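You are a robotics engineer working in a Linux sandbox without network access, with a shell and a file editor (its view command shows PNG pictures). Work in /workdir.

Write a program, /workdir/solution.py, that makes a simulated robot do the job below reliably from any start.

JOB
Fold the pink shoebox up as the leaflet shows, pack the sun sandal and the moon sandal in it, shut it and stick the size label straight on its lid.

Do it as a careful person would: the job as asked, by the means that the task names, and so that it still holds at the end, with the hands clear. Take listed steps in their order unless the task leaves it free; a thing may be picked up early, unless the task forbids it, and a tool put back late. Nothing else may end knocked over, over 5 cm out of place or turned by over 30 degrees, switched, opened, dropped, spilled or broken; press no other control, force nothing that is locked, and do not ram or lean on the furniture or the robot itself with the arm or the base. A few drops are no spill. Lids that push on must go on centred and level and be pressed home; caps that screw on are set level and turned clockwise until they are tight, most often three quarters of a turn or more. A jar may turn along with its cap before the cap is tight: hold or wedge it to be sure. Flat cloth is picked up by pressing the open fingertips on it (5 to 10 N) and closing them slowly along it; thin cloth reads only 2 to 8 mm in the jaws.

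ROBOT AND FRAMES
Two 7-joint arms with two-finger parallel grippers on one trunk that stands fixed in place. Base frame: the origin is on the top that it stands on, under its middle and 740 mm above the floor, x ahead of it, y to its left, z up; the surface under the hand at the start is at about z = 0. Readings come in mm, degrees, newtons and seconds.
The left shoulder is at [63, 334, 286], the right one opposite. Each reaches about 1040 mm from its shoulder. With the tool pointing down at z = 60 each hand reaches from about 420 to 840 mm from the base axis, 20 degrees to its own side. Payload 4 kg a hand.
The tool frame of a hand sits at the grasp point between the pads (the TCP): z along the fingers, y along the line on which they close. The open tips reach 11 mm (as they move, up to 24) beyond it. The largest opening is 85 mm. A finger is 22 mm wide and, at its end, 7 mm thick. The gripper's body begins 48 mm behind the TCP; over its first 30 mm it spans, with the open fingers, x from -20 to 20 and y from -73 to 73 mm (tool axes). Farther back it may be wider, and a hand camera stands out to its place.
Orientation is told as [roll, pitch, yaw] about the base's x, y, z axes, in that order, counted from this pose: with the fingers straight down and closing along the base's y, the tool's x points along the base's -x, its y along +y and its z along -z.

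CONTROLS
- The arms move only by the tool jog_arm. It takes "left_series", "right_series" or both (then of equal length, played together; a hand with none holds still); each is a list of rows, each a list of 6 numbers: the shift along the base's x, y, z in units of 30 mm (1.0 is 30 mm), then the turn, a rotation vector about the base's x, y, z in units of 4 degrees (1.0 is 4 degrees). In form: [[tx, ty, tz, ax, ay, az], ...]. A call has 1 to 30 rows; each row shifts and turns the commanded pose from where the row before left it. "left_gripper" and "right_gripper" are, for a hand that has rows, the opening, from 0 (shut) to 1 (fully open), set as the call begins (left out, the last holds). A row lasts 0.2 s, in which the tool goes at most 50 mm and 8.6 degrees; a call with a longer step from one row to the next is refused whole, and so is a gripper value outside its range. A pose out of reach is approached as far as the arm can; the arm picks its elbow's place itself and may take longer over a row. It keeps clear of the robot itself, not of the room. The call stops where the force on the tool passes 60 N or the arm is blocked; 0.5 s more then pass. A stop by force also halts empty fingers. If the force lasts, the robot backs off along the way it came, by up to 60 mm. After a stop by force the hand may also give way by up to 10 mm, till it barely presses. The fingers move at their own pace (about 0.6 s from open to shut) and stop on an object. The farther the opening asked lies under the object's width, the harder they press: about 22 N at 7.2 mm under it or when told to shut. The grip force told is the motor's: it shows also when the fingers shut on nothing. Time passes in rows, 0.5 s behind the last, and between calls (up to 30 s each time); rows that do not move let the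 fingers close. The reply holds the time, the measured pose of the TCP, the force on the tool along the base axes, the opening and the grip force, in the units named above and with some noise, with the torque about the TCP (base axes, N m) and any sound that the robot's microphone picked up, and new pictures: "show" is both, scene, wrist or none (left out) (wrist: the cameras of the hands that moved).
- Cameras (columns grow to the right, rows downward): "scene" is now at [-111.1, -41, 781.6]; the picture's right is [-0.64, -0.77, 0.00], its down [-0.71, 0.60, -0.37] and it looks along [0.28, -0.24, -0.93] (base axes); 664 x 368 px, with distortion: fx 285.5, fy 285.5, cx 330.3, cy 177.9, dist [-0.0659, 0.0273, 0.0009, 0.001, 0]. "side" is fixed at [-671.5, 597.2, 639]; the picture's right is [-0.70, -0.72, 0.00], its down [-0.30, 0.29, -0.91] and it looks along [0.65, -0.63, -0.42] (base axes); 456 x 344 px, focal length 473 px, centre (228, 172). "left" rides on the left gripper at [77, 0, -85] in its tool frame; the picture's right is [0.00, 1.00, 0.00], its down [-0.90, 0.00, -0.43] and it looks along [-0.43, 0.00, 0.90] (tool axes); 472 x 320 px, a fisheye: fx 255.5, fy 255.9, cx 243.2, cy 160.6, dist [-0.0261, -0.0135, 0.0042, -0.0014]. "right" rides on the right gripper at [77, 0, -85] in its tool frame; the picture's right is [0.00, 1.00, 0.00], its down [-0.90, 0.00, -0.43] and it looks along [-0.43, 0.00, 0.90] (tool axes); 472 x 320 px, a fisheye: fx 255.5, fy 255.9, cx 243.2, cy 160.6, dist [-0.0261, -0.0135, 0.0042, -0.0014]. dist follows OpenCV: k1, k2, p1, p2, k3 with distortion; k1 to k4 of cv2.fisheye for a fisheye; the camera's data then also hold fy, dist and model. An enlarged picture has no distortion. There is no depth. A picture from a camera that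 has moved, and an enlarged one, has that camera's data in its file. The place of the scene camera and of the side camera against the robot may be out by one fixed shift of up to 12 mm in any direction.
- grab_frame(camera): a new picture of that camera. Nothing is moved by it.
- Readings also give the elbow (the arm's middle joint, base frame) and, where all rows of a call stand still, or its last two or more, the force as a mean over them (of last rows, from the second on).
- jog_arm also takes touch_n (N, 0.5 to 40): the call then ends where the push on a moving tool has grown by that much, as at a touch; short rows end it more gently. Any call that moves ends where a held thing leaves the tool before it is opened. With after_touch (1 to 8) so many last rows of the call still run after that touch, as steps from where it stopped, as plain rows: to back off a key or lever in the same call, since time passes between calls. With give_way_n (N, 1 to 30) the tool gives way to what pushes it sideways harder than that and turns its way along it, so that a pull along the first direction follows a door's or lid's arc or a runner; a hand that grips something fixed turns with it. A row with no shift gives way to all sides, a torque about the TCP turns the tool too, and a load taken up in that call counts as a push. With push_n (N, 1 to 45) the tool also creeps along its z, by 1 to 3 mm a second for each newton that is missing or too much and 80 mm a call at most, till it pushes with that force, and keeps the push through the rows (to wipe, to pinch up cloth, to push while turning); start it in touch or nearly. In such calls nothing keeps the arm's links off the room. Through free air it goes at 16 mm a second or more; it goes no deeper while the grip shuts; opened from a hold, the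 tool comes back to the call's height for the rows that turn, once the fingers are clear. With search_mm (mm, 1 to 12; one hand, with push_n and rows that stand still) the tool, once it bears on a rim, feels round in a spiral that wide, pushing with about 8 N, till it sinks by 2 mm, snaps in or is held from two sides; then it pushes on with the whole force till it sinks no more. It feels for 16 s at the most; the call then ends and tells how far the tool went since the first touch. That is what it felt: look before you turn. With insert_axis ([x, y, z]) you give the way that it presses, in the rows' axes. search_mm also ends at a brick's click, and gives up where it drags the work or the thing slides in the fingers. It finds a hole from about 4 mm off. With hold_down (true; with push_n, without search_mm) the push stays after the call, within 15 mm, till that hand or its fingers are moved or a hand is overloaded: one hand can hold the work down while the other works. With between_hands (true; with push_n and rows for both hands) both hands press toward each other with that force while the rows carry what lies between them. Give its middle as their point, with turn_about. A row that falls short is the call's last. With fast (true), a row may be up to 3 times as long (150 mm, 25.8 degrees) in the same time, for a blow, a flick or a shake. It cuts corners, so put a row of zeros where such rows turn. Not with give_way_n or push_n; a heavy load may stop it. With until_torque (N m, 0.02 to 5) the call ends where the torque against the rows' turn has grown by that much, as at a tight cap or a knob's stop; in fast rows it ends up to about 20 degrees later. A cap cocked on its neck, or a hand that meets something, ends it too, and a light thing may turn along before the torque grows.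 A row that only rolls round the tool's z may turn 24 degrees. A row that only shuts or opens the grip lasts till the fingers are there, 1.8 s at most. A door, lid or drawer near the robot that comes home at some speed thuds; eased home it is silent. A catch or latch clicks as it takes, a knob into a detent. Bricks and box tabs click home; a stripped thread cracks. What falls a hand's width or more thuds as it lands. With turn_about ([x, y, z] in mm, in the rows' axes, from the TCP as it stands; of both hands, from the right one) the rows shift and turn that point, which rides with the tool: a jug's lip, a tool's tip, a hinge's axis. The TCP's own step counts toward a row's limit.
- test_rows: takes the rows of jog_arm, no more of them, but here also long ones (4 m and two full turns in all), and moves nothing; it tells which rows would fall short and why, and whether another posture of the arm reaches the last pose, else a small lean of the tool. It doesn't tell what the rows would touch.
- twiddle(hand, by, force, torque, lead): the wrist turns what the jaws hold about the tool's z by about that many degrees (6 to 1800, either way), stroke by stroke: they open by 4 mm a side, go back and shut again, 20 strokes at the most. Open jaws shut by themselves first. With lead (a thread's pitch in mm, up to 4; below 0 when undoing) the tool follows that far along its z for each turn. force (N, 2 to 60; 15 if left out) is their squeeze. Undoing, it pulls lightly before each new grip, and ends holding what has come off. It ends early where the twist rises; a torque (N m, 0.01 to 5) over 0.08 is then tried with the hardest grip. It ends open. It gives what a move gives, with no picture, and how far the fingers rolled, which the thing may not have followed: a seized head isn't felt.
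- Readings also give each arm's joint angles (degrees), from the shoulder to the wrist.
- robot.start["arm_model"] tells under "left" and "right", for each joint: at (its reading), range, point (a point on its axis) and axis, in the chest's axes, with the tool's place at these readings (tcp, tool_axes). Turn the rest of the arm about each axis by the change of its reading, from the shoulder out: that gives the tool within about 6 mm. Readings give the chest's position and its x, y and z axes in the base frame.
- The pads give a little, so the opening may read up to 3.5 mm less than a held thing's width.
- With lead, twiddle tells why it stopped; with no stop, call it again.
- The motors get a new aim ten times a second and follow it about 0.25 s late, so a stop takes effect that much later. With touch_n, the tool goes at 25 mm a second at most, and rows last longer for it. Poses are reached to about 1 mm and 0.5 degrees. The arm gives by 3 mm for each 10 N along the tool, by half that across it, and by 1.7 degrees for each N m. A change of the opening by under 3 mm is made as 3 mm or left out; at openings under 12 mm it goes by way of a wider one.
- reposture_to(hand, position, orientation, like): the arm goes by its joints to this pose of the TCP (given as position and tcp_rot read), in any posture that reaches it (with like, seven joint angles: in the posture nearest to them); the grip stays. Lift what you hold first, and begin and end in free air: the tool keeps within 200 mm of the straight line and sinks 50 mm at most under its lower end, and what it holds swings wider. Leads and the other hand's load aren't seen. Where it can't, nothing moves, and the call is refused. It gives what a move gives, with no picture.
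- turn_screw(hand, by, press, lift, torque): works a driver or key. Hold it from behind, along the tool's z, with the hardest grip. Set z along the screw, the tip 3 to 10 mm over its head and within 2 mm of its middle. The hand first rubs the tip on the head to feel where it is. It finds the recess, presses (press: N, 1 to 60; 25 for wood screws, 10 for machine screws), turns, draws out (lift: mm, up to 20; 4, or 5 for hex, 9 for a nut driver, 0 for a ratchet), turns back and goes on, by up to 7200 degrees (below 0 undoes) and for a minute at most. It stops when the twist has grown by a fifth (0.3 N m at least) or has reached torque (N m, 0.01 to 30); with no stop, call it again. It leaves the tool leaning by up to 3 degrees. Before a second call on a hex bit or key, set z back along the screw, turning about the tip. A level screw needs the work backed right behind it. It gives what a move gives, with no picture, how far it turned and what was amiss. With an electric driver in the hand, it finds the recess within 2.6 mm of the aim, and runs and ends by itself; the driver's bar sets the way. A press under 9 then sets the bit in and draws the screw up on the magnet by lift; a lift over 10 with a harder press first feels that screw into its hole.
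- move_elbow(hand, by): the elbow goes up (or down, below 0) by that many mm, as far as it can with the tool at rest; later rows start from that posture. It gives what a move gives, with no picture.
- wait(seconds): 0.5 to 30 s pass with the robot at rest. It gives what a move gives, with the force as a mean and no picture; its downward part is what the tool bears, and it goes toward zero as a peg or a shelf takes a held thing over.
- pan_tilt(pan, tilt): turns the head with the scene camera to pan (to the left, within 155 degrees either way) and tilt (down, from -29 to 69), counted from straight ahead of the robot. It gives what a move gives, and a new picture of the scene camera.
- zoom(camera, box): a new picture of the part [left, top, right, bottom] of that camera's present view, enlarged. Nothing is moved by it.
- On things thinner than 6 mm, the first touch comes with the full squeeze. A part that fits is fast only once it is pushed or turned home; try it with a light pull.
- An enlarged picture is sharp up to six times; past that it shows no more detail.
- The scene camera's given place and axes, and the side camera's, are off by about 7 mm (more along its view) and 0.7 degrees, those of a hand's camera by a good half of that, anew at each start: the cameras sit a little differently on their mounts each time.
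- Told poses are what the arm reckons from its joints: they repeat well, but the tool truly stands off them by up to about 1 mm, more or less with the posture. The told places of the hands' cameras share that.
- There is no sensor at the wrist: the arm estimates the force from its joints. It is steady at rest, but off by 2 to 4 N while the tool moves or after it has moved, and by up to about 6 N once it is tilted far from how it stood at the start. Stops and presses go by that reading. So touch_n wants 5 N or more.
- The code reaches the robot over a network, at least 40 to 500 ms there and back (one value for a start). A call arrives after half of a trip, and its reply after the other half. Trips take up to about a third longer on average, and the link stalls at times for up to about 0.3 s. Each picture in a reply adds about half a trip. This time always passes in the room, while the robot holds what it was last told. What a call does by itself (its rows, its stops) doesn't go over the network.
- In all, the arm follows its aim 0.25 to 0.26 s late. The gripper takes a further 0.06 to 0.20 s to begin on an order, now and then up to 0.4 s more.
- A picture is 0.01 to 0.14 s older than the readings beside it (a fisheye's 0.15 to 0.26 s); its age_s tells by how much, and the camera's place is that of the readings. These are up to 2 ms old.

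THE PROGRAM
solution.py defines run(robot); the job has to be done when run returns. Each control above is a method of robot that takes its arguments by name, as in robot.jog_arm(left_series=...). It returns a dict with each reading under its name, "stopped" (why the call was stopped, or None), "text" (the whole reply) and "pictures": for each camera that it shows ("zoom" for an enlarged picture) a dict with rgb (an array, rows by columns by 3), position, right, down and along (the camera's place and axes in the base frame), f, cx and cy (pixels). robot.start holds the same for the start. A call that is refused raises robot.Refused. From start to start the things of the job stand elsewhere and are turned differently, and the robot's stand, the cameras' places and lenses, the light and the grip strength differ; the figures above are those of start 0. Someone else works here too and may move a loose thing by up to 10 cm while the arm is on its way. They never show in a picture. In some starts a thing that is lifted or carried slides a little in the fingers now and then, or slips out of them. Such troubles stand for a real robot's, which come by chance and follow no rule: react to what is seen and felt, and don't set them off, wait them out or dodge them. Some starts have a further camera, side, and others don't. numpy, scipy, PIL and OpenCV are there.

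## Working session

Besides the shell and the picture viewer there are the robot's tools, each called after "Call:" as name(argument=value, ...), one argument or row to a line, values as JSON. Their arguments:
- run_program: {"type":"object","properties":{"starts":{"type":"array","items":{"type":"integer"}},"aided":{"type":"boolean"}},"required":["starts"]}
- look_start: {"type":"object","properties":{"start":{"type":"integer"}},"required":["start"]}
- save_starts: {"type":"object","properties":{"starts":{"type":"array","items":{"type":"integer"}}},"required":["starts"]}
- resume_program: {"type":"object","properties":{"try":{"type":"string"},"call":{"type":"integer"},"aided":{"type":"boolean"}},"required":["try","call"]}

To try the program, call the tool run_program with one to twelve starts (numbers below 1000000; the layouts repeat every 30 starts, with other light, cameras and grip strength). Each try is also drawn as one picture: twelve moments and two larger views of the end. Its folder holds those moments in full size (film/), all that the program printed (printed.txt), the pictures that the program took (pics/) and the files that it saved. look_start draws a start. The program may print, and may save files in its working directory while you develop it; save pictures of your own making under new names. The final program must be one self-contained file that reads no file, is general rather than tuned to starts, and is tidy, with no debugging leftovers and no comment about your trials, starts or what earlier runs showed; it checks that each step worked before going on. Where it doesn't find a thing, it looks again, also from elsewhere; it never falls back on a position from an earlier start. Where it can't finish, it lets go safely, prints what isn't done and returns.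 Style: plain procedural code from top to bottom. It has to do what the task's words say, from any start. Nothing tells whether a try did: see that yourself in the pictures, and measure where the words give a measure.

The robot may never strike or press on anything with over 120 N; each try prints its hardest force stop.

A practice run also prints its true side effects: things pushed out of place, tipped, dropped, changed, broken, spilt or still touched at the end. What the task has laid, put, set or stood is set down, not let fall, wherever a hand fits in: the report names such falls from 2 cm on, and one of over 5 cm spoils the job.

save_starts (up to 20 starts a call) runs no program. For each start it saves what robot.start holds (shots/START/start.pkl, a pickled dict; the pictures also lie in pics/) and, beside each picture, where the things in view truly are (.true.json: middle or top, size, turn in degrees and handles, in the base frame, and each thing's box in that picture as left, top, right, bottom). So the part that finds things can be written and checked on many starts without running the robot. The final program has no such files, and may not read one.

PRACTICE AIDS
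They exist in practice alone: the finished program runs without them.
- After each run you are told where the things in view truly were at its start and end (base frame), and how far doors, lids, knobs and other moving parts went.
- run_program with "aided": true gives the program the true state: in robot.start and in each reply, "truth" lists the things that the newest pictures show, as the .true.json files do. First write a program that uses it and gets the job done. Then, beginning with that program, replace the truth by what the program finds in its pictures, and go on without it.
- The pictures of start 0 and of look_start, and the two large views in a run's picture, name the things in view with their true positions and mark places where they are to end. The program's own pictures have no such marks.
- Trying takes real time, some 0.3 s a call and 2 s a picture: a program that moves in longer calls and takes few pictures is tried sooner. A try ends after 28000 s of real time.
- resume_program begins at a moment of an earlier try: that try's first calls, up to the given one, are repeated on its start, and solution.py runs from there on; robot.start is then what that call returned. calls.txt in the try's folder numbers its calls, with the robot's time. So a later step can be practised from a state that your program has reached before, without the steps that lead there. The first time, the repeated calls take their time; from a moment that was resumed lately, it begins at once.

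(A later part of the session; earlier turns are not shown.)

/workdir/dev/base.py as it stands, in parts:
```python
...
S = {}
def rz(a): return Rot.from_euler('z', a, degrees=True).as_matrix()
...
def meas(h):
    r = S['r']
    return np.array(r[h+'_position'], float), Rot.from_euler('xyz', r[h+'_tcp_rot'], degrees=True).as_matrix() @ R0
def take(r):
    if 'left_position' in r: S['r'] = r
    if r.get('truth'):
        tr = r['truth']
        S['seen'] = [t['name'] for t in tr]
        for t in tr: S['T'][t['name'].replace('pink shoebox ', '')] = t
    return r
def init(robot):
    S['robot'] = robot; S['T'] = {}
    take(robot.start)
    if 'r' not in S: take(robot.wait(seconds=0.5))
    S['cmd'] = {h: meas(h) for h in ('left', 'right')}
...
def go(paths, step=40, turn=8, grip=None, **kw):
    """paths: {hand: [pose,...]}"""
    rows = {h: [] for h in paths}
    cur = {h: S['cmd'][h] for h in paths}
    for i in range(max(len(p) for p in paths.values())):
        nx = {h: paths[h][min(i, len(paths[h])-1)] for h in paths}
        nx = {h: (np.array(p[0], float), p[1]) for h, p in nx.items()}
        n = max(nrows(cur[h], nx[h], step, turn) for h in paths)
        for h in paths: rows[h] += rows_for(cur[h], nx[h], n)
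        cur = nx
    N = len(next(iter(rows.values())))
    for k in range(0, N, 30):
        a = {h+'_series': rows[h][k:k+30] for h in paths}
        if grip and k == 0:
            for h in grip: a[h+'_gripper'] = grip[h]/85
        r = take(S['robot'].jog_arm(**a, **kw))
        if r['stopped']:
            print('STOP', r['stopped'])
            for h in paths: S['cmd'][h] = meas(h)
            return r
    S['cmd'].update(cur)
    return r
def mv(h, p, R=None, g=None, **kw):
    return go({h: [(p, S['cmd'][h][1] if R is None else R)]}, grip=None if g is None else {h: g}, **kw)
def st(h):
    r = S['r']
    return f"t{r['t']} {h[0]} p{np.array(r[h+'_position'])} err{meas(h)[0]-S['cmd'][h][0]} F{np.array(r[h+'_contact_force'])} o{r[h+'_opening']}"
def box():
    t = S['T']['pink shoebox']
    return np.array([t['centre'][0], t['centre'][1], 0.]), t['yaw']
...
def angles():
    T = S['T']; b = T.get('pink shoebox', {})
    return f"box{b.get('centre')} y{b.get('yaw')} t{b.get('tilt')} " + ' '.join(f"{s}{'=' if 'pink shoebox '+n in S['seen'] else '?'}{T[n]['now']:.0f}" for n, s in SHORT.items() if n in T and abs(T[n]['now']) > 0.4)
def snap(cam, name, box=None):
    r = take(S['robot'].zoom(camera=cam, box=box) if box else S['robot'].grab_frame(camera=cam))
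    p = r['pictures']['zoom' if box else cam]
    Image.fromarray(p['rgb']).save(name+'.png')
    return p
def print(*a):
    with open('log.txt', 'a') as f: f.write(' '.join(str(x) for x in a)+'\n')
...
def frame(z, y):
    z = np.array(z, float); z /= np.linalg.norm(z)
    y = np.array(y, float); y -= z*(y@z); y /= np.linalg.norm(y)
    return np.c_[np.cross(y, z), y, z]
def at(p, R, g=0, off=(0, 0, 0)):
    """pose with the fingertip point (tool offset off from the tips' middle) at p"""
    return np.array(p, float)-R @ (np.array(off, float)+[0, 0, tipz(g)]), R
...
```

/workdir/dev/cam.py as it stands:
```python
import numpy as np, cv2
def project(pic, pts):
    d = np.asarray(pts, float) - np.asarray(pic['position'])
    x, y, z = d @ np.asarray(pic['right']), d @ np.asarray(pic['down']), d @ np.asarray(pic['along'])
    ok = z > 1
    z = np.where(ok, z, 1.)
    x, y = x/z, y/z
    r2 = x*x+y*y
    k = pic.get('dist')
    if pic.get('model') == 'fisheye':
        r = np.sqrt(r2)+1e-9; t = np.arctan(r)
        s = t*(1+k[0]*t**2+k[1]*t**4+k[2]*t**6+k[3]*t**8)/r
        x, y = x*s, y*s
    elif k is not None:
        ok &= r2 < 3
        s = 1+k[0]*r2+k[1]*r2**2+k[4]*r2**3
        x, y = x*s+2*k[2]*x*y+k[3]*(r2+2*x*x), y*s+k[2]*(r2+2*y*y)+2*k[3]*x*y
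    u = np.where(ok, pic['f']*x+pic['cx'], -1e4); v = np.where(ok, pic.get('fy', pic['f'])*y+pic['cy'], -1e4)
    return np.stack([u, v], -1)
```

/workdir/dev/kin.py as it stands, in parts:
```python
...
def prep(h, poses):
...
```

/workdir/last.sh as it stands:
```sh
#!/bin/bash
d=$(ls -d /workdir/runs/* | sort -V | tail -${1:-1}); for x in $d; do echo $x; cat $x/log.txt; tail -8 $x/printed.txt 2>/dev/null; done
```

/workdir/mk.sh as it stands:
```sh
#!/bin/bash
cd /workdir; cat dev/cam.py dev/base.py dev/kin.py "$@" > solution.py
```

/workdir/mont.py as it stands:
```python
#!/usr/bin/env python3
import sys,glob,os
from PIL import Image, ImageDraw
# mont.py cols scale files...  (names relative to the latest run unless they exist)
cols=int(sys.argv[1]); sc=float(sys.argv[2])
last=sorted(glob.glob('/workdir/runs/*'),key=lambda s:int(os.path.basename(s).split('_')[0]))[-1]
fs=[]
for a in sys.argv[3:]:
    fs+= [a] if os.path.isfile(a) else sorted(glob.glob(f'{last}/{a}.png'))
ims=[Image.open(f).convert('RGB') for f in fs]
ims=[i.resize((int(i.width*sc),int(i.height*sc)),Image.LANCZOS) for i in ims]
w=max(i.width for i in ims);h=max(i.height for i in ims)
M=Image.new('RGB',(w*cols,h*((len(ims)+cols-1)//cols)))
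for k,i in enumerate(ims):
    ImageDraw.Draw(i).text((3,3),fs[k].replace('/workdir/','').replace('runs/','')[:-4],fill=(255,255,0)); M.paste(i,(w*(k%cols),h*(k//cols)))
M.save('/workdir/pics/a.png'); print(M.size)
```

```bash
cd /workdir; tail -1 runs/012_start19/calls.txt; cat > dev/e1.py <<'E'
def run(robot):
    init(robot)
    h = 'left'; o = 'right'
    go({o: [(S['cmd'][o][0]+[0, 0, -4], S['cmd'][o][1])]}); print(st(o))
    mv(h, S['cmd'][h][0]+[50, 0, 0], show='both')
    off = (0, -6.5, 0)
    for n, top in ((6, 60), (3, 60), (2, 60), (3, 80), (6, 80)):
        c, yaw = box(); B = rz(yaw)
        P = lambda u, v, z: c + B @ np.array([u, v, z], float)
        R = frame(B @ [0, 0.0, -1], B @ [0, -1, 0])
        go({h: [at(P(30, -140, 70), R, 0, off), at(P(30, -135, 5), R, 0, off)]})
        go({h: [at(P(30, -133, -1), R, 0, off), at(P(30, -126, -1), R, 0, off)]}); print(st(h))
        def arc(a, r=62.): return at(P(30, -60-r*np.cos(np.radians(a)), r*np.sin(np.radians(a))-1), R, 0, off)
        go({h: [arc(0), arc(0)]+[arc(x, 62-x/20) for x in np.linspace(0, top, n+1)[1:]]}); print(n, top, st(h), angles())
        go({h: [S['cmd'][h]]*5}); print(angles())
        go({h: [at(P(30, -150, 60), R, 0, off)]}, step=10); print('off', angles())
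    snap('side', 'a', [0,0,10,10])
E
./mk.sh dev/e1.py
```

```text
56 118.3 s jog_arm
```

Call:
resume_program(
  try="012_start19",
  call=56,
  aided=true,
)

```text
start 19: the program ran to its end; ended at 160 s after 28 calls; force stops 0; side effects: tb box is still touched; picture: runs/013_start19/film.png
truly, at the start (base frame, mm): pink shoebox middle [404.0, 389.0, 1.0], turned 93.0 degrees; sun sandal middle [189.0, 113.0, 14.0], turned -178.0 degrees; pink shoebox inside top [400.0, 388.0, 2.0], turned 93.0 degrees; moon sandal middle [121.0, 232.0, 14.0], turned 103.0 degrees; size label middle [164.0, 675.0, 75.0], turned 61.0 degrees; pink shoebox left inner wall middle [416.0, 194.0, 1.0], turned to 0.0 degrees (shut 90.0, open 0.0); pink shoebox left wall top middle [413.0, 230.0, 1.0], turned to 0.0 degrees (shut 90.0, open 0.0); pink shoebox left outer wall middle [411.0, 266.0, 1.0], turned to -0.0 degrees (shut 90.0, open 0.0); pink shoebox left front ear middle [503.0, 282.0, 1.0], turned to -0.0 degrees (shut 90.0, open 0.0); pink shoebox right outer wall middle [397.0, 511.0, 1.0], turned to -0.0 degrees (shut 90.0, open 0.0); pink shoebox right wall top middle [395.0, 547.0, 1.0], turned to 0.0 degrees (shut 90.0, open 0.0); pink shoebox left back ear middle [318.0, 271.0, 1.0], turned to 0.0 degrees (shut 90.0, open 0.0); pink shoebox right back ear middle [305.0, 496.0, 1.0], turned to 0.0 degrees (shut 90.0, open 0.0); pink shoebox right inner wall middle [392.0, 583.0, 1.0], turned to 0.0 degrees (shut 90.0, open 0.0); pink shoebox right front ear middle [490.0, 507.0, 1.0], turned to -0.0 degrees (shut 90.0, open 0.0); pink shoebox back wall middle [310.0, 383.0, 1.0], turned to -0.0 degrees (shut 90.0, open 0.0)
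truly, at the end (base frame, mm): pink shoebox middle [336.0, 185.0, 1.0], turned 77.0 degrees; sun sandal middle [380.0, -130.0, 14.0], turned -90.0 degrees; pink shoebox inside top [332.0, 185.0, 2.0], turned 77.0 degrees; moon sandal middle [31.0, 129.0, 14.0], turned 56.0 degrees; size label middle [164.0, 675.0, 75.0], turned 61.0 degrees; pink shoebox back wall middle [244.0, 205.0, 1.0], turned to 0.0 degrees (shut 90.0, open 0.0); pink shoebox front wall middle [417.0, 167.0, 26.0], turned to 47.0 degrees (shut 90.0, open 0.0); pink shoebox right back ear middle [270.0, 315.0, 1.0], turned to 0.9 degrees (shut 90.0, open 0.0); pink shoebox right outer wall middle [363.0, 304.0, 1.0], turned to 0.0 degrees (shut 90.0, open 0.0); pink shoebox right front ear middle [441.0, 277.0, 25.0], turned to 0.1 degrees (shut 90.0, open 0.0); pink shoebox left back ear middle [221.0, 95.0, 1.0], turned to 0.1 degrees (shut 90.0, open 0.0); pink shoebox left outer wall middle [309.0, 65.0, 1.0], turned to 0.0 degrees (shut 90.0, open 0.0); pink shoebox right wall top middle [371.0, 340.0, 1.0], turned to 0.0 degrees (shut 90.0, open 0.0); pink shoebox lid middle [154.0, 225.0, 1.0], turned to -0.0 degrees (shut 90.0, open 0.0); pink shoebox left front ear middle [392.0, 57.0, 25.0], turned to 0.1 degrees (shut 90.0, open 0.0); pink shoebox right lid wing middle [176.0, 329.0, 1.0], turned to 0.9 degrees (shut 90.0, open 0.0)
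truly, parts that move: pink shoebox left inner wall turns from 90 (shut) to 0 (open) degrees: 0 at the start, 0 to 0 on the way, -0 at the end; pink shoebox left wall top turns from 90 (shut) to 0 (open) degrees: 0 at the start, 0 to 0 on the way, 0 at the end; pink shoebox left outer wall turns from 90 (shut) to 0 (open) degrees: -0 at the start, -0 to -0 on the way, 0 at the end; pink shoebox left front ear turns from 90 (shut) to 0 (open) degrees: -0 at the start, -0 to 0.2 on the way, 0.1 at the end; pink shoebox right outer wall turns from 90 (shut) to 0 (open) degrees: -0 at the start, -0 to -0 on the way, 0 at the end; pink shoebox right wall top turns from 90 (shut) to 0 (open) degrees: 0 at the start, 0 to 0 on the way, 0 at the end; pink shoebox left back ear turns from 90 (shut) to 0 (open) degrees: 0 at the start, 0 to 0.1 on the way, 0.1 at the end; pink shoebox right back ear turns from 90 (shut) to 0 (open) degrees: 0 at the start, 0 to 1 on the way, 0.9 at the end
```

```bash
cd /workdir; ./last.sh
```

```text
/workdir/runs/013_start19
t119.1 r p[302.7 208.   27.5] err[ 0.  -0.1  3.9] F[-3.7 -5.1 20.3] o0.0
t122.7 l p[473.5 183.2  23.9] err[ 1.6 -0.2  0.7] F[ 2.7 -1.3  1.7] o0.0
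6 60 t125.0 l p[441.7 190.6  77.7] err[ 5.4 -1.   3.4] F[ 6.8 -0.1  6.6] o0.0 box[336.0, 184.0, 1.0] y77.0 t0 F=58 rbe=1 rw=1
box[336.0, 184.0, 1.0] y77.0 t0 F=58 rbe=1 rw=1
off box[336.0, 184.0, 1.0] y77.0 t0 F=28 rbe=1 rw=1
t131.0 l p[473.  183.5  24.2] err[1.1 0.1 1. ] F[2.7 1.9 0.6] o0.0
3 60 t132.7 l p[436.6 191.6  74.1] err[ 0.3 -0.  -0.2] F[ 2.5 -0.2 -1.8] o0.0 box[336.0, 184.0, 1.0] y77.0 t0 F=70 rbe=1 rw=1
box[336.0, 184.0, 1.0] y77.0 t0 F=70 rbe=1 rw=1
off box[336.0, 184.0, 1.0] y77.0 t0 F=35 rbe=1 rw=1
t138.6 l p[473.4 184.1  24. ] err[1.5 0.7 0.8] F[ 2.9  1.5 -0.3] o0.0
2 60 t140.0 l p[437.5 192.   74. ] err[ 1.2  0.4 -0.3] F[ 2.  -1.2 -1.5] o0.0 box[336.0, 184.0, 1.0] y77.0 t0 F=70 rbe=1 rw=1
box[336.0, 184.0, 1.0] y77.0 t0 F=70 rbe=1 rw=1
off box[336.0, 184.0, 1.0] y77.0 t0 F=37 rbe=1 rw=1
t145.9 l p[474.9 184.   25. ] err[3.  0.6 1.8] F[3.4 0.1 1.3] o0.0
3 80 t147.6 l p[418.4 196.6  79.6] err[ 1.   0.6 -0.7] F[ 1.9 -0.2  0.6] o0.0 box[336.0, 184.0, 1.0] y77.0 t0 F=87 rbe=1 rw=1
box[336.0, 184.0, 1.0] y77.0 t0 F=87 rbe=1 rw=1
off box[336.0, 185.0, 1.0] y77.0 t0 F=44 rbe=1 rw=1
t153.9 l p[477.4 183.7  26. ] err[ 5.5 -0.7  2.8] F[ 7.1 -0.8  4.3] o0.0
6 80 t156.1 l p[419.  197.4  79.7] err[ 1.6  0.4 -0.6] F[ 1.3 -0.4 -0.8] o0.0 box[336.0, 185.0, 1.0] y77.0 t0 F=86 rbe=1 rw=1
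box[336.0, 185.0, 1.0] y77.0 t0 F=86 rbe=1 rw=1
off box[336.0, 185.0, 1.0] y77.0 t0 F=47 rbe=1 rw=1
```

```bash
cd /workdir; tail -1 runs/013_start19/calls.txt
python3 - <<'E'
s=open('/workdir/dev/base.py').read()
s=s.replace("""            print('STOP', r['stopped'])
            for h in paths: S['cmd'][h] = meas(h)
""","""            print('STOP', r['stopped'][:90])
            for h in paths: S['cmd'][h] = meas(h)
            if 'held thing left' in r['stopped']:
                row = k+int(r['stopped'].split('row ')[1].split()[0].strip(':'))
                i = int(np.searchsorted(ends, row))
                return go({h: p[min(i, len(p)-1):] for h, p in paths.items()}, step, turn, None, **kw)
""").replace("        cur = nx\n","        cur = nx; ends.append(len(rows[h]))\n").replace("    rows = {h: [] for h in paths}\n","    rows = {h: [] for h in paths}; ends = []\n").replace("> 0.4)","> 1.5)")
open('/workdir/dev/base.py','w').write(s)
E
cat > dev/e1.py <<'E'
def run(robot):
    init(robot)
    h = 'left'; o = 'right'
    go({o: [(S['cmd'][o][0]+[0, -150, 150], S['cmd'][o][1])]}, show='both'); print(st(o))
    off = (0, -6.5, 0)
    c, yaw = box(); B = rz(yaw)
    P = lambda u, v, z: c + B @ np.array([u, v, z], float)
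    R = frame(B @ [0, 0.0, -1], B @ [0, -1, 0])
    def arc(a, r=55.): return at(P(30, -60-r*np.cos(np.radians(a)), r*np.sin(np.radians(a))+1), R, 0, off)
    go({h: [arc(30, 75)]}, show='both')
    b = 30
    for a in (50, 70, 85, 100, 115, 130, 138):
        go({h: [arc(x, 58) for x in np.linspace(b, a, 6)[1:]]}); print(a, st(h), angles()); b = a
    take(robot.wait(seconds=4))
    go({h: [arc(135, 90), arc(90, 120)]}); print('off', st(h), angles())
    c, yaw = box(); B = rz(yaw)
    def ear(a, z=48, r=36):
        Q = rz(a)
        return at(P(86, -61, z)+B @ Q @ [r, 0, 0], Q @ frame([0, 0, -1], B @ [0, -1, 0]), 0)
    prep(h, [ear(0, 120)]+[ear(a) for a in range(0, 160, 30)])
    go({h: [ear(0, 100)]}, grip={h: 60}); go({h: [ear(0)]}); go({h: [ear(0)]*3}, grip={h: 0}); print(st(h), angles())
    for a in (30, 60, 90, 120, 150):
        go({h: [ear(x) for x in np.linspace(a-30, a, 6)[1:]]}); print(a, st(h), angles(), S['r'][h+'_torque'])
    take(robot.wait(seconds=4)); snap('left', 'w')
    go({h: [ear(150)]*3+[ear(150, 100)]}, grip={h: 14}, show='both'); print(st(h), angles())
    snap('side', 'a', [0,0,10,10])
E
./mk.sh dev/e1.py
```

```text
84 160.3 s zoom
```

Call:
resume_program(
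  try="013_start19",
  call=83,
  aided=true,
)

```text
start 19: the program ran to its end; ended at 210 s after 24 calls; force stops 0; side effects: none; picture: runs/014_start19/film.png
truly, at the start (base frame, mm): pink shoebox middle [404.0, 389.0, 1.0], turned 93.0 degrees; sun sandal middle [189.0, 113.0, 14.0], turned -178.0 degrees; pink shoebox inside top [400.0, 388.0, 2.0], turned 93.0 degrees; moon sandal middle [121.0, 232.0, 14.0], turned 103.0 degrees; size label middle [164.0, 675.0, 75.0], turned 61.0 degrees; pink shoebox left inner wall middle [416.0, 194.0, 1.0], turned to 0.0 degrees (shut 90.0, open 0.0); pink shoebox left wall top middle [413.0, 230.0, 1.0], turned to 0.0 degrees (shut 90.0, open 0.0); pink shoebox left outer wall middle [411.0, 266.0, 1.0], turned to -0.0 degrees (shut 90.0, open 0.0); pink shoebox left front ear middle [503.0, 282.0, 1.0], turned to -0.0 degrees (shut 90.0, open 0.0); pink shoebox right outer wall middle [397.0, 511.0, 1.0], turned to -0.0 degrees (shut 90.0, open 0.0); pink shoebox right wall top middle [395.0, 547.0, 1.0], turned to 0.0 degrees (shut 90.0, open 0.0); pink shoebox left back ear middle [318.0, 271.0, 1.0], turned to 0.0 degrees (shut 90.0, open 0.0); pink shoebox right back ear middle [305.0, 496.0, 1.0], turned to 0.0 degrees (shut 90.0, open 0.0); pink shoebox right inner wall middle [392.0, 583.0, 1.0], turned to 0.0 degrees (shut 90.0, open 0.0); pink shoebox right front ear middle [490.0, 507.0, 1.0], turned to -0.0 degrees (shut 90.0, open 0.0); pink shoebox back wall middle [310.0, 383.0, 1.0], turned to -0.0 degrees (shut 90.0, open 0.0)
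truly, at the end (base frame, mm): pink shoebox middle [263.0, 213.0, 1.0], turned 85.0 degrees; sun sandal middle [380.0, -130.0, 14.0], turned -90.0 degrees; pink shoebox inside top [259.0, 213.0, 2.0], turned 85.0 degrees; moon sandal middle [-11.0, 109.0, 14.0], turned 39.0 degrees; size label middle [164.0, 675.0, 75.0], turned 61.0 degrees; pink shoebox front wall middle [344.0, 206.0, 27.0], turned to 50.9 degrees (shut 90.0, open 0.0); pink shoebox right front ear middle [353.0, 319.0, 26.0], turned to 0.0 degrees (shut 90.0, open 0.0); pink shoebox right outer wall middle [273.0, 335.0, 1.0], turned to 0.0 degrees (shut 90.0, open 0.0); pink shoebox left front ear middle [334.0, 94.0, 26.0], turned to 0.1 degrees (shut 90.0, open 0.0); pink shoebox right wall top middle [276.0, 371.0, 1.0], turned to 0.0 degrees (shut 90.0, open 0.0); pink shoebox left wall top middle [250.0, 55.0, 1.0], turned to 0.0 degrees (shut 90.0, open 0.0); pink shoebox left outer wall middle [253.0, 91.0, 1.0], turned to 0.0 degrees (shut 90.0, open 0.0); pink shoebox left inner wall middle [248.0, 19.0, 1.0], turned to -0.0 degrees (shut 90.0, open 0.0); pink shoebox right inner wall middle [279.0, 407.0, 1.0], turned to -0.0 degrees (shut 90.0, open 0.0); pink shoebox right back ear middle [180.0, 333.0, 2.0], turned to 0.9 degrees (shut 90.0, open 0.0); pink shoebox back wall middle [170.0, 221.0, 1.0], turned to 0.2 degrees (shut 90.0, open 0.0)
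truly, parts that move: pink shoebox left inner wall turns from 90 (shut) to 0 (open) degrees: 0 at the start, 0 to 0 on the way, -0 at the end; pink shoebox left wall top turns from 90 (shut) to 0 (open) degrees: 0 at the start, 0 to 0 on the way, 0 at the end; pink shoebox left outer wall turns from 90 (shut) to 0 (open) degrees: -0 at the start, -0 to -0 on the way, 0 at the end; pink shoebox left front ear turns from 90 (shut) to 0 (open) degrees: -0 at the start, -0 to 0.1 on the way, 0.1 at the end; pink shoebox right outer wall turns from 90 (shut) to 0 (open) degrees: -0 at the start, -0 to -0 on the way, 0 at the end; pink shoebox right wall top turns from 90 (shut) to 0 (open) degrees: 0 at the start, 0 to 0 on the way, 0 at the end; pink shoebox left back ear turns from 90 (shut) to 0 (open) degrees: 0 at the start, 0 to 0.2 on the way, 0.2 at the end; pink shoebox right back ear turns from 90 (shut) to 0 (open) degrees: 0 at the start, 0 to 0.9 on the way, 0.9 at the end
```

```bash
cd /workdir; ./last.sh
```

```text
/workdir/runs/014_start19
t162.8 r p[302.5  56.3 164.5] err[ -0.4  -2.9 -13. ] F[-1.1 -1.2  0.6] o0.0
50 t165.5 l p[442.8 186.3  69.2] err[-0.1  0.4 -0.4] F[0.9 0.7 0.2] o0.0 box[328.0, 180.0, 3.0] y79.0 t1 F=55
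70 t167.2 l p[426.  190.2  79.6] err[ 0.1  0.4 -0.1] F[ 2.1 -0.1 -0.8] o0.0 box[326.0, 181.0, 4.0] y79.0 t3 F=68 B=2
85 t168.8 l p[411.5 193.3  83. ] err[0.  0.2 0. ] F[ 1.4  0.4 -0.2] o0.0 box[325.0, 182.0, 4.0] y79.0 t3 F=80 B=2
100 t170.4 l p[396.5 197.2  82.2] err[-0.2  0.7 -0.1] F[ 2.1 -0.7 -0.4] o0.0 box[319.0, 184.0, 3.0] y80.0 t2 F=88 B=2
115 t172.1 l p[383.  200.2  78.4] err[0.3 0.4 0.6] F[ 1.5 -0.5 -0.4] o0.0 box[305.0, 187.0, 2.0] y81.0 t1 F=89
130 t173.7 l p[370.  203.1  69.3] err[-0.2  0.4 -0.3] F[0.9 0.1 0. ] o0.0 box[292.0, 194.0, 1.0] y82.0 t0 F=88
138 t175.3 l p[364.9 204.7  63.9] err[ 0.4  0.7 -0.1] F[ 1.3 -0.4 -0.6] o0.0 box[289.0, 197.0, 1.0] y82.0 t0 F=90
off t181.4 l p[406.3 194.7 144.7] err[-0.2  0.4 -0.5] F[-0.9 -0.2 -1.9] o0.0 box[263.0, 213.0, 1.0] y85.0 t0 F=51
prep left -5.0 [   0.2   10.7    0.   130.7 -180.   -38.7   94.8] [ 14.8  22.4   0.  142.6 180.   38.7  94.8]
  got [ -15.6   11.6  -18.2  130.4 -174.   -38.5   88.2] t190.7 l p[334.2 329.2 143.9] err[-0.2 -0.  -0.3] F[-0.2 -0.5  0.4] o0.0
t194.9 l p[334.3 329.3  72.3] err[-0.1  0.1  0.1] F[-0.4 -0.3 -0.6] o0.0 box[263.0, 213.0, 1.0] y85.0 t0 F=51
30 t196.5 l p[315.8 325.8  72.1] err[-0.2 -0.2 -0.1] F[ 1.7  0.  -0.2] o0.0 box[263.0, 213.0, 1.0] y85.0 t0 F=51 [0.13, 0.3, -0.12]
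60 t198.2 l p[301.6 313.8  72.1] err[-0.2 -0.2 -0.1] F[ 0.8  1.7 -0.4] o0.0 box[263.0, 213.0, 1.0] y85.0 t0 F=51 [-0.16, 0.11, -0.15]
90 t199.8 l p[295.1 296.3  72.1] err[-0.3 -0.2 -0.1] F[-0.1 -0.8 -1.1] o0.0 box[263.0, 213.0, 1.0] y85.0 t0 F=51 [0.24, -0.07, -0.16]
120 t201.4 l p[299.4 277.7  72.5] err[ 0.8 -0.4  0.3] F[-0.9  0.8 -1.7] o0.0 box[263.0, 213.0, 1.0] y85.0 t0 F=51 [-0.21, -0.01, -0.11]
150 t203.2 l p[310.5 263.8  72.1] err[-0.1 -0.1 -0.1] F[-1.2 -0.5 -0.7] o0.0 box[263.0, 213.0, 1.0] y85.0 t0 F=51 [-0.06, -0.16, -0.15]
t210.1 l p[310.5 263.8 124. ] err[-0.1 -0.1 -0.2] F[-0.2 -1.1 -1.4] o14.0 box[263.0, 213.0, 1.0] y85.0 t0 F=51
```

```bash
cd /workdir
cat >> dev/kin.py <<'E'
def bf():
    c, yaw = box(); B = rz(yaw)
    return B, (lambda u, v, z: c + B @ np.array([u, v, z], float))
def up(pose, d): return pose[0]+[0, 0, d], pose[1]
def hold(o, p, R, dz=8):
    low = np.abs(R[2, :2]) @ [11, 6.5]
    ph = at(p+[0, 0, low], R)
    prep(o, [up(ph, 150), ph])
    go({o: [up(ph, 10)]}, grip={o: 0})
    go({o: [up(ph, -dz)]}, step=4); print('hold', st(o))
E
cat > dev/e1.py <<'E'
def run(robot):
    init(robot)
    h = 'right'; o = 'left'
    B, P = bf()
    hold(o, P(0, -30, 2), frame([0, 0, -1], B @ [0, -1, 0]))
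    off = (0, 6.5, 0)
    R = frame([0, 0, -1], B @ [0, -1, 0])
    def arc(a, r=57.): return at(P(0, 245.7+r*np.cos(np.radians(a)), r*np.sin(np.radians(a))-1), R, 0, off)
    prep(h, [up(arc(0, 70), 100)])
    go({h: [up(arc(0, 70), 8)]}, grip={h: 0}, show='both')
    go({h: [arc(0, 68), arc(0, 61)]}); print(st(h))
    go({h: [arc(0), arc(0)]+[arc(x, 57-x/30) for x in np.linspace(0, 100, 11)[1:]]}); print(st(h), angles())
    go({h: [S['cmd'][h]]*10}); print(angles())
    go({h: [arc(100, 90), arc(45, 120)]}, show='both'); print('off', angles())
    B, P = bf()
    R = frame(B @ [0, -1, -1], B @ [-1, 0, 0]); print('cam', R[:, 0])
    if R[2, 0] < 0: R = R @ rz(180)
    go({o: [up(S['cmd'][o], 60)]})
    hold(o, P(-140, -30, 2), frame(B @ [0.7, 0, -1], B @ [0, 1, 0]), 4)
    def pt(v, z): return at(P(0, v, z), R, 0, (11, 0, 0))
    prep(h, [pt(310, 120)])
    go({h: [pt(310, 19), pt(265, 19)]}, step=20); print(st(h), angles())
    for v, z in ((245, 45), (200, 55), (150, 50), (110, 42)):
        go({h: [pt(v, z)]}, step=20); print(v, z, st(h), angles())
    snap('side', 's1')
    def arc(a, r=58): return pt(60+r*np.cos(np.radians(a)), r*np.sin(np.radians(a)))
    b = 40
    for a in (90, 120, 138):
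        go({h: [arc(x) for x in np.linspace(b, a, 6)[1:]]+[arc(a)]*15}, show='both'); print(a, st(h), angles())
        go({h: [arc(x) for x in np.linspace(a, 50, 12)[1:]]+[pt(170, 20), pt(220, 20)]}, step=15); print('back', st(h), angles())
        take(robot.wait(seconds=3)); print(angles())
        snap('side', 's2%d' % a)
        if a < 138: go({h: [arc(40)]}, step=20)
E
./mk.sh dev/e1.py
```

```text
(no output)
```

Call:
run_program(
  starts=[3],
  aided=true,
)

```text
start 3: the program ran to its end; ended at 88 s after 34 calls; force stops 0; side effects: tb box left side is still touched; picture: runs/015_start3/film.png
truly, at the start (base frame, mm): pink shoebox middle [306.0, 490.0, 1.0], turned 173.0 degrees; sun sandal middle [332.0, 55.0, 14.0], turned -19.0 degrees; pink shoebox inside top [305.0, 486.0, 2.0], turned 173.0 degrees; moon sandal middle [38.0, 145.0, 14.0], turned -13.0 degrees; size label middle [299.0, 723.0, 75.0], turned 101.0 degrees; label feeder middle [263.0, 716.0, 38.0], turned 101.0 degrees; pink shoebox right front ear middle [206.0, 596.0, 1.0], turned to -0.0 degrees (shut 90.0, open 0.0); pink shoebox right wall top middle [148.0, 510.0, 1.0], turned to 0.0 degrees (shut 90.0, open 0.0); pink shoebox right outer wall middle [185.0, 506.0, 1.0], turned to -0.0 degrees (shut 90.0, open 0.0); pink shoebox right inner wall middle [113.0, 515.0, 1.0], turned to 0.0 degrees (shut 90.0, open 0.0); pink shoebox front wall middle [318.0, 583.0, 1.0], turned to 0.0 degrees (shut 90.0, open 0.0); pink shoebox tuck flap middle [271.0, 216.0, 1.0], turned to -0.0 degrees (shut 90.0, open 0.0); pink shoebox left lid wing middle [387.0, 290.0, 1.0], turned to 0.0 degrees (shut 90.0, open 0.0); pink shoebox right back ear middle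 [182.0, 413.0, 1.0], turned to 0.0 degrees (shut 90.0, open 0.0); pink shoebox lid middle [282.0, 304.0, 1.0], turned to 0.0 degrees (shut 90.0, open 0.0); pink shoebox left front ear middle [430.0, 567.0, 1.0], turned to -0.0 degrees (shut 90.0, open 0.0)
truly, at the end (base frame, mm): pink shoebox middle [306.0, 490.0, 1.0], turned 173.0 degrees; sun sandal middle [332.0, 55.0, 14.0], turned -19.0 degrees; pink shoebox inside top [306.0, 486.0, 2.0], turned 173.0 degrees; moon sandal middle [38.0, 145.0, 14.0], turned -13.0 degrees; size label middle [299.0, 723.0, 75.0], turned 101.0 degrees; pink shoebox left wall top middle [464.0, 470.0, 1.0], turned to 0.3 degrees (shut 90.0, open 0.0); pink shoebox tuck flap middle [271.0, 216.0, 1.0], turned to -0.1 degrees (shut 90.0, open 0.0); pink shoebox left outer wall middle [428.0, 474.0, 1.0], turned to -0.0 degrees (shut 90.0, open 0.0); pink shoebox left inner wall middle [499.0, 465.0, 1.0], turned to -0.0 degrees (shut 90.0, open 0.0); pink shoebox lid middle [282.0, 305.0, 1.0], turned to 0.1 degrees (shut 90.0, open 0.0); pink shoebox left front ear middle [430.0, 567.0, 1.0], turned to 0.0 degrees (shut 90.0, open 0.0); pink shoebox left lid wing middle [387.0, 290.0, 1.0], turned to -0.0 degrees (shut 90.0, open 0.0); pink shoebox right lid wing middle [177.0, 317.0, 1.0], turned to -0.0 degrees (shut 90.0, open 0.0); pink shoebox left back ear middle [406.0, 384.0, 1.0], turned to -0.0 degrees (shut 90.0, open 0.0); pink shoebox back wall middle [294.0, 397.0, 1.0], turned to -0.0 degrees (shut 90.0, open 0.0); pink shoebox front wall middle [318.0, 583.0, 1.0], turned to 0.0 degrees (shut 90.0, open 0.0)
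truly, parts that move: pink shoebox right front ear turns from 90 (shut) to 0 (open) degrees: -0 at the start, -0 to -0 on the way, 0 at the end; pink shoebox right wall top turns from 90 (shut) to 0 (open) degrees: 0 at the start, 0 to 0 on the way, -0 at the end; pink shoebox right outer wall turns from 90 (shut) to 0 (open) degrees: -0 at the start, -0 to -0 on the way, -0 at the end; pink shoebox right inner wall turns from 90 (shut) to 0 (open) degrees: 0 at the start, 0 to 0 on the way, 0 at the end; pink shoebox front wall turns from 90 (shut) to 0 (open) degrees: 0 at the start, 0 to 0 on the way, 0 at the end; pink shoebox tuck flap turns from 90 (shut) to 0 (open) degrees: -0 at the start, -0.1 to -0 on the way, -0.1 at the end; pink shoebox left lid wing turns from 90 (shut) to 0 (open) degrees: 0 at the start, 0 to 0 on the way, -0 at the end; pink shoebox right back ear turns from 90 (shut) to 0 (open) degrees: 0 at the start, 0 to 0 on the way, -0 at the end
```

```bash
cd /workdir; ./last.sh; ./mont.py 2 1.2 's*'
```

```text
/workdir/runs/015_start3
prep left 39.0 [ -37.2   11.2    0.   121.3    0.    47.4 -135.8] [ 37.2  33.    0.  131.4   0.   47.4 135.8]
  got [ -37.1   11.3    0.3  121.2   -0.1   47.6 -135.5] t2.4 l p[310.  519.3 176.4] err[ 0.3 -0.5  0.2] F[0.  1.  0.5] o85.2
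hold t5.4 l p[310.5 520.2  25.4] err[0.8 0.4 7.2] F[-1.9 -1.1 16.5] o0.0
prep right 72.0 [ 50.8  44.2 -30.   81.6  23.6  60.5  87.5] [50.8 44.2 30.  81.6 23.6 60.5 87.5]
  got [ 50.6  45.3 -30.5  80.7  24.2  60.6  87.4] t8.6 r p[266.7 170.3 122.9] err[-0.   0.1 -0.3] F[ 0.4  1.1 -1.9] o85.2
t11.5 r p[267.7 178.9  24.8] err[-0.1 -0.2  1.6] F[ 1.4 -3.8  1.9] o0.0
t14.6 r p[275.9 248.6  75.3] err[-0.5 -0.3 -0.8] F[ 0.  -1.1 -0.5] o0.0 box[306.0, 490.0, 1.0] y173.0 t0 
box[306.0, 490.0, 1.0] y173.0 t0 
off box[306.0, 490.0, 1.0] y173.0 t0 
cam [0.1 0.7 0.7]
prep left 156.0 [-14.5  48.2   0.   67.2  12.2  97.5  19.5] [14.5 60.3  0.  72.1 12.3 97.5 19.5]
  got [-14.7  48.2  -0.2  67.4  12.5  97.4  19.1] t28.5 l p[462.1 501.1 177.5] err[-0.3  0.1 -0.6] F[-0.3 -1.9 -0.1] o0.0
hold t31.5 l p[462.7 500.7  27.7] err[ 0.3 -0.3  3.6] F[-1.9 -0.4  7.4] o0.0
prep right 142.0 [ 34.5  34.7 -30.  129.1  10.4 -21.1  18.2] [ 34.5  34.7  30.  129.1  10.4  21.1  18.2]
  got [ 34.1  35.7 -30.  128.4  11.1 -21.1  18.4] t36.2 r p[265.4 157.3 129.9] err[ 0.2 -0.3  0.6] F[-0.4  0.8 -5.7] o0.0
t38.6 r p[270.1 202.1  28.5] err[-0.6 -0.2  0.2] F[ 1.3  0.6 -4.7] o0.0 box[306.0, 490.0, 1.0] y173.0 t0 
245 45 t39.7 r p[272.8 221.7  54.7] err[-0.3 -0.4  0.4] F[ 2.9 -0.4 -6.2] o0.0 box[306.0, 490.0, 1.0] y173.0 t0 
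200 55 t40.9 r p[278.2 266.5  64.3] err[-0.4 -0.3 -0. ] F[ 0.4 -2.8 -6. ] o0.0 box[306.0, 490.0, 1.0] y173.0 t0 
150 50 t42.2 r p[284.4 316.1  59.6] err[-0.3 -0.3  0.3] F[ 0.2 -0.6 -4.9] o0.0 box[306.0, 490.0, 1.0] y173.0 t0 
110 42 t43.5 r p[288.8 355.9  51.1] err[-0.8 -0.2 -0.2] F[ 0.8  0.1 -4.3] o0.0 box[306.0, 490.0, 1.0] y173.0 t0 
90 t48.4 r p[295.1 405.8  67.6] err[-0.6  0.1  0.3] F[ 1.6 -1.8 -4.3] o0.0 box[306.0, 490.0, 1.0] y173.0 t0 
back t53.3 r p[276.2 246.9  29.1] err[ 0.  -0.  -0.2] F[ 0.9  1.7 -2.6] o0.0 box[306.0, 490.0, 1.0] y173.0 t0 
box[306.0, 490.0, 1.0] y173.0 t0 
120 t63.9 r p[298.3 434.4  59.5] err[-0.9 -0.1 -0.1] F[-1.2  0.  -4. ] o0.0 box[306.0, 490.0, 1.0] y173.0 t0 
back t68.9 r p[275.4 246.5  29.5] err[-0.8 -0.4  0.2] F[ 0.2 -1.2 -5.7] o0.0 box[306.0, 490.0, 1.0] y173.0 t0 
box[306.0, 490.0, 1.0] y173.0 t0 
138 t79.3 r p[299.8 448.7  48. ] err[-1.1  0.2 -0.2] F[ 2.2 -0.8 -4.9] o0.0 box[306.0, 490.0, 1.0] y173.0 t0 
back t84.3 r p[275.2 247.   29.4] err[-1.   0.1  0.1] F[-0.3  0.4 -5.3] o0.0 box[306.0, 490.0, 1.0] y173.0 t0 
box[306.0, 490.0, 1.0] y173.0 t0 
(1094, 824)
```

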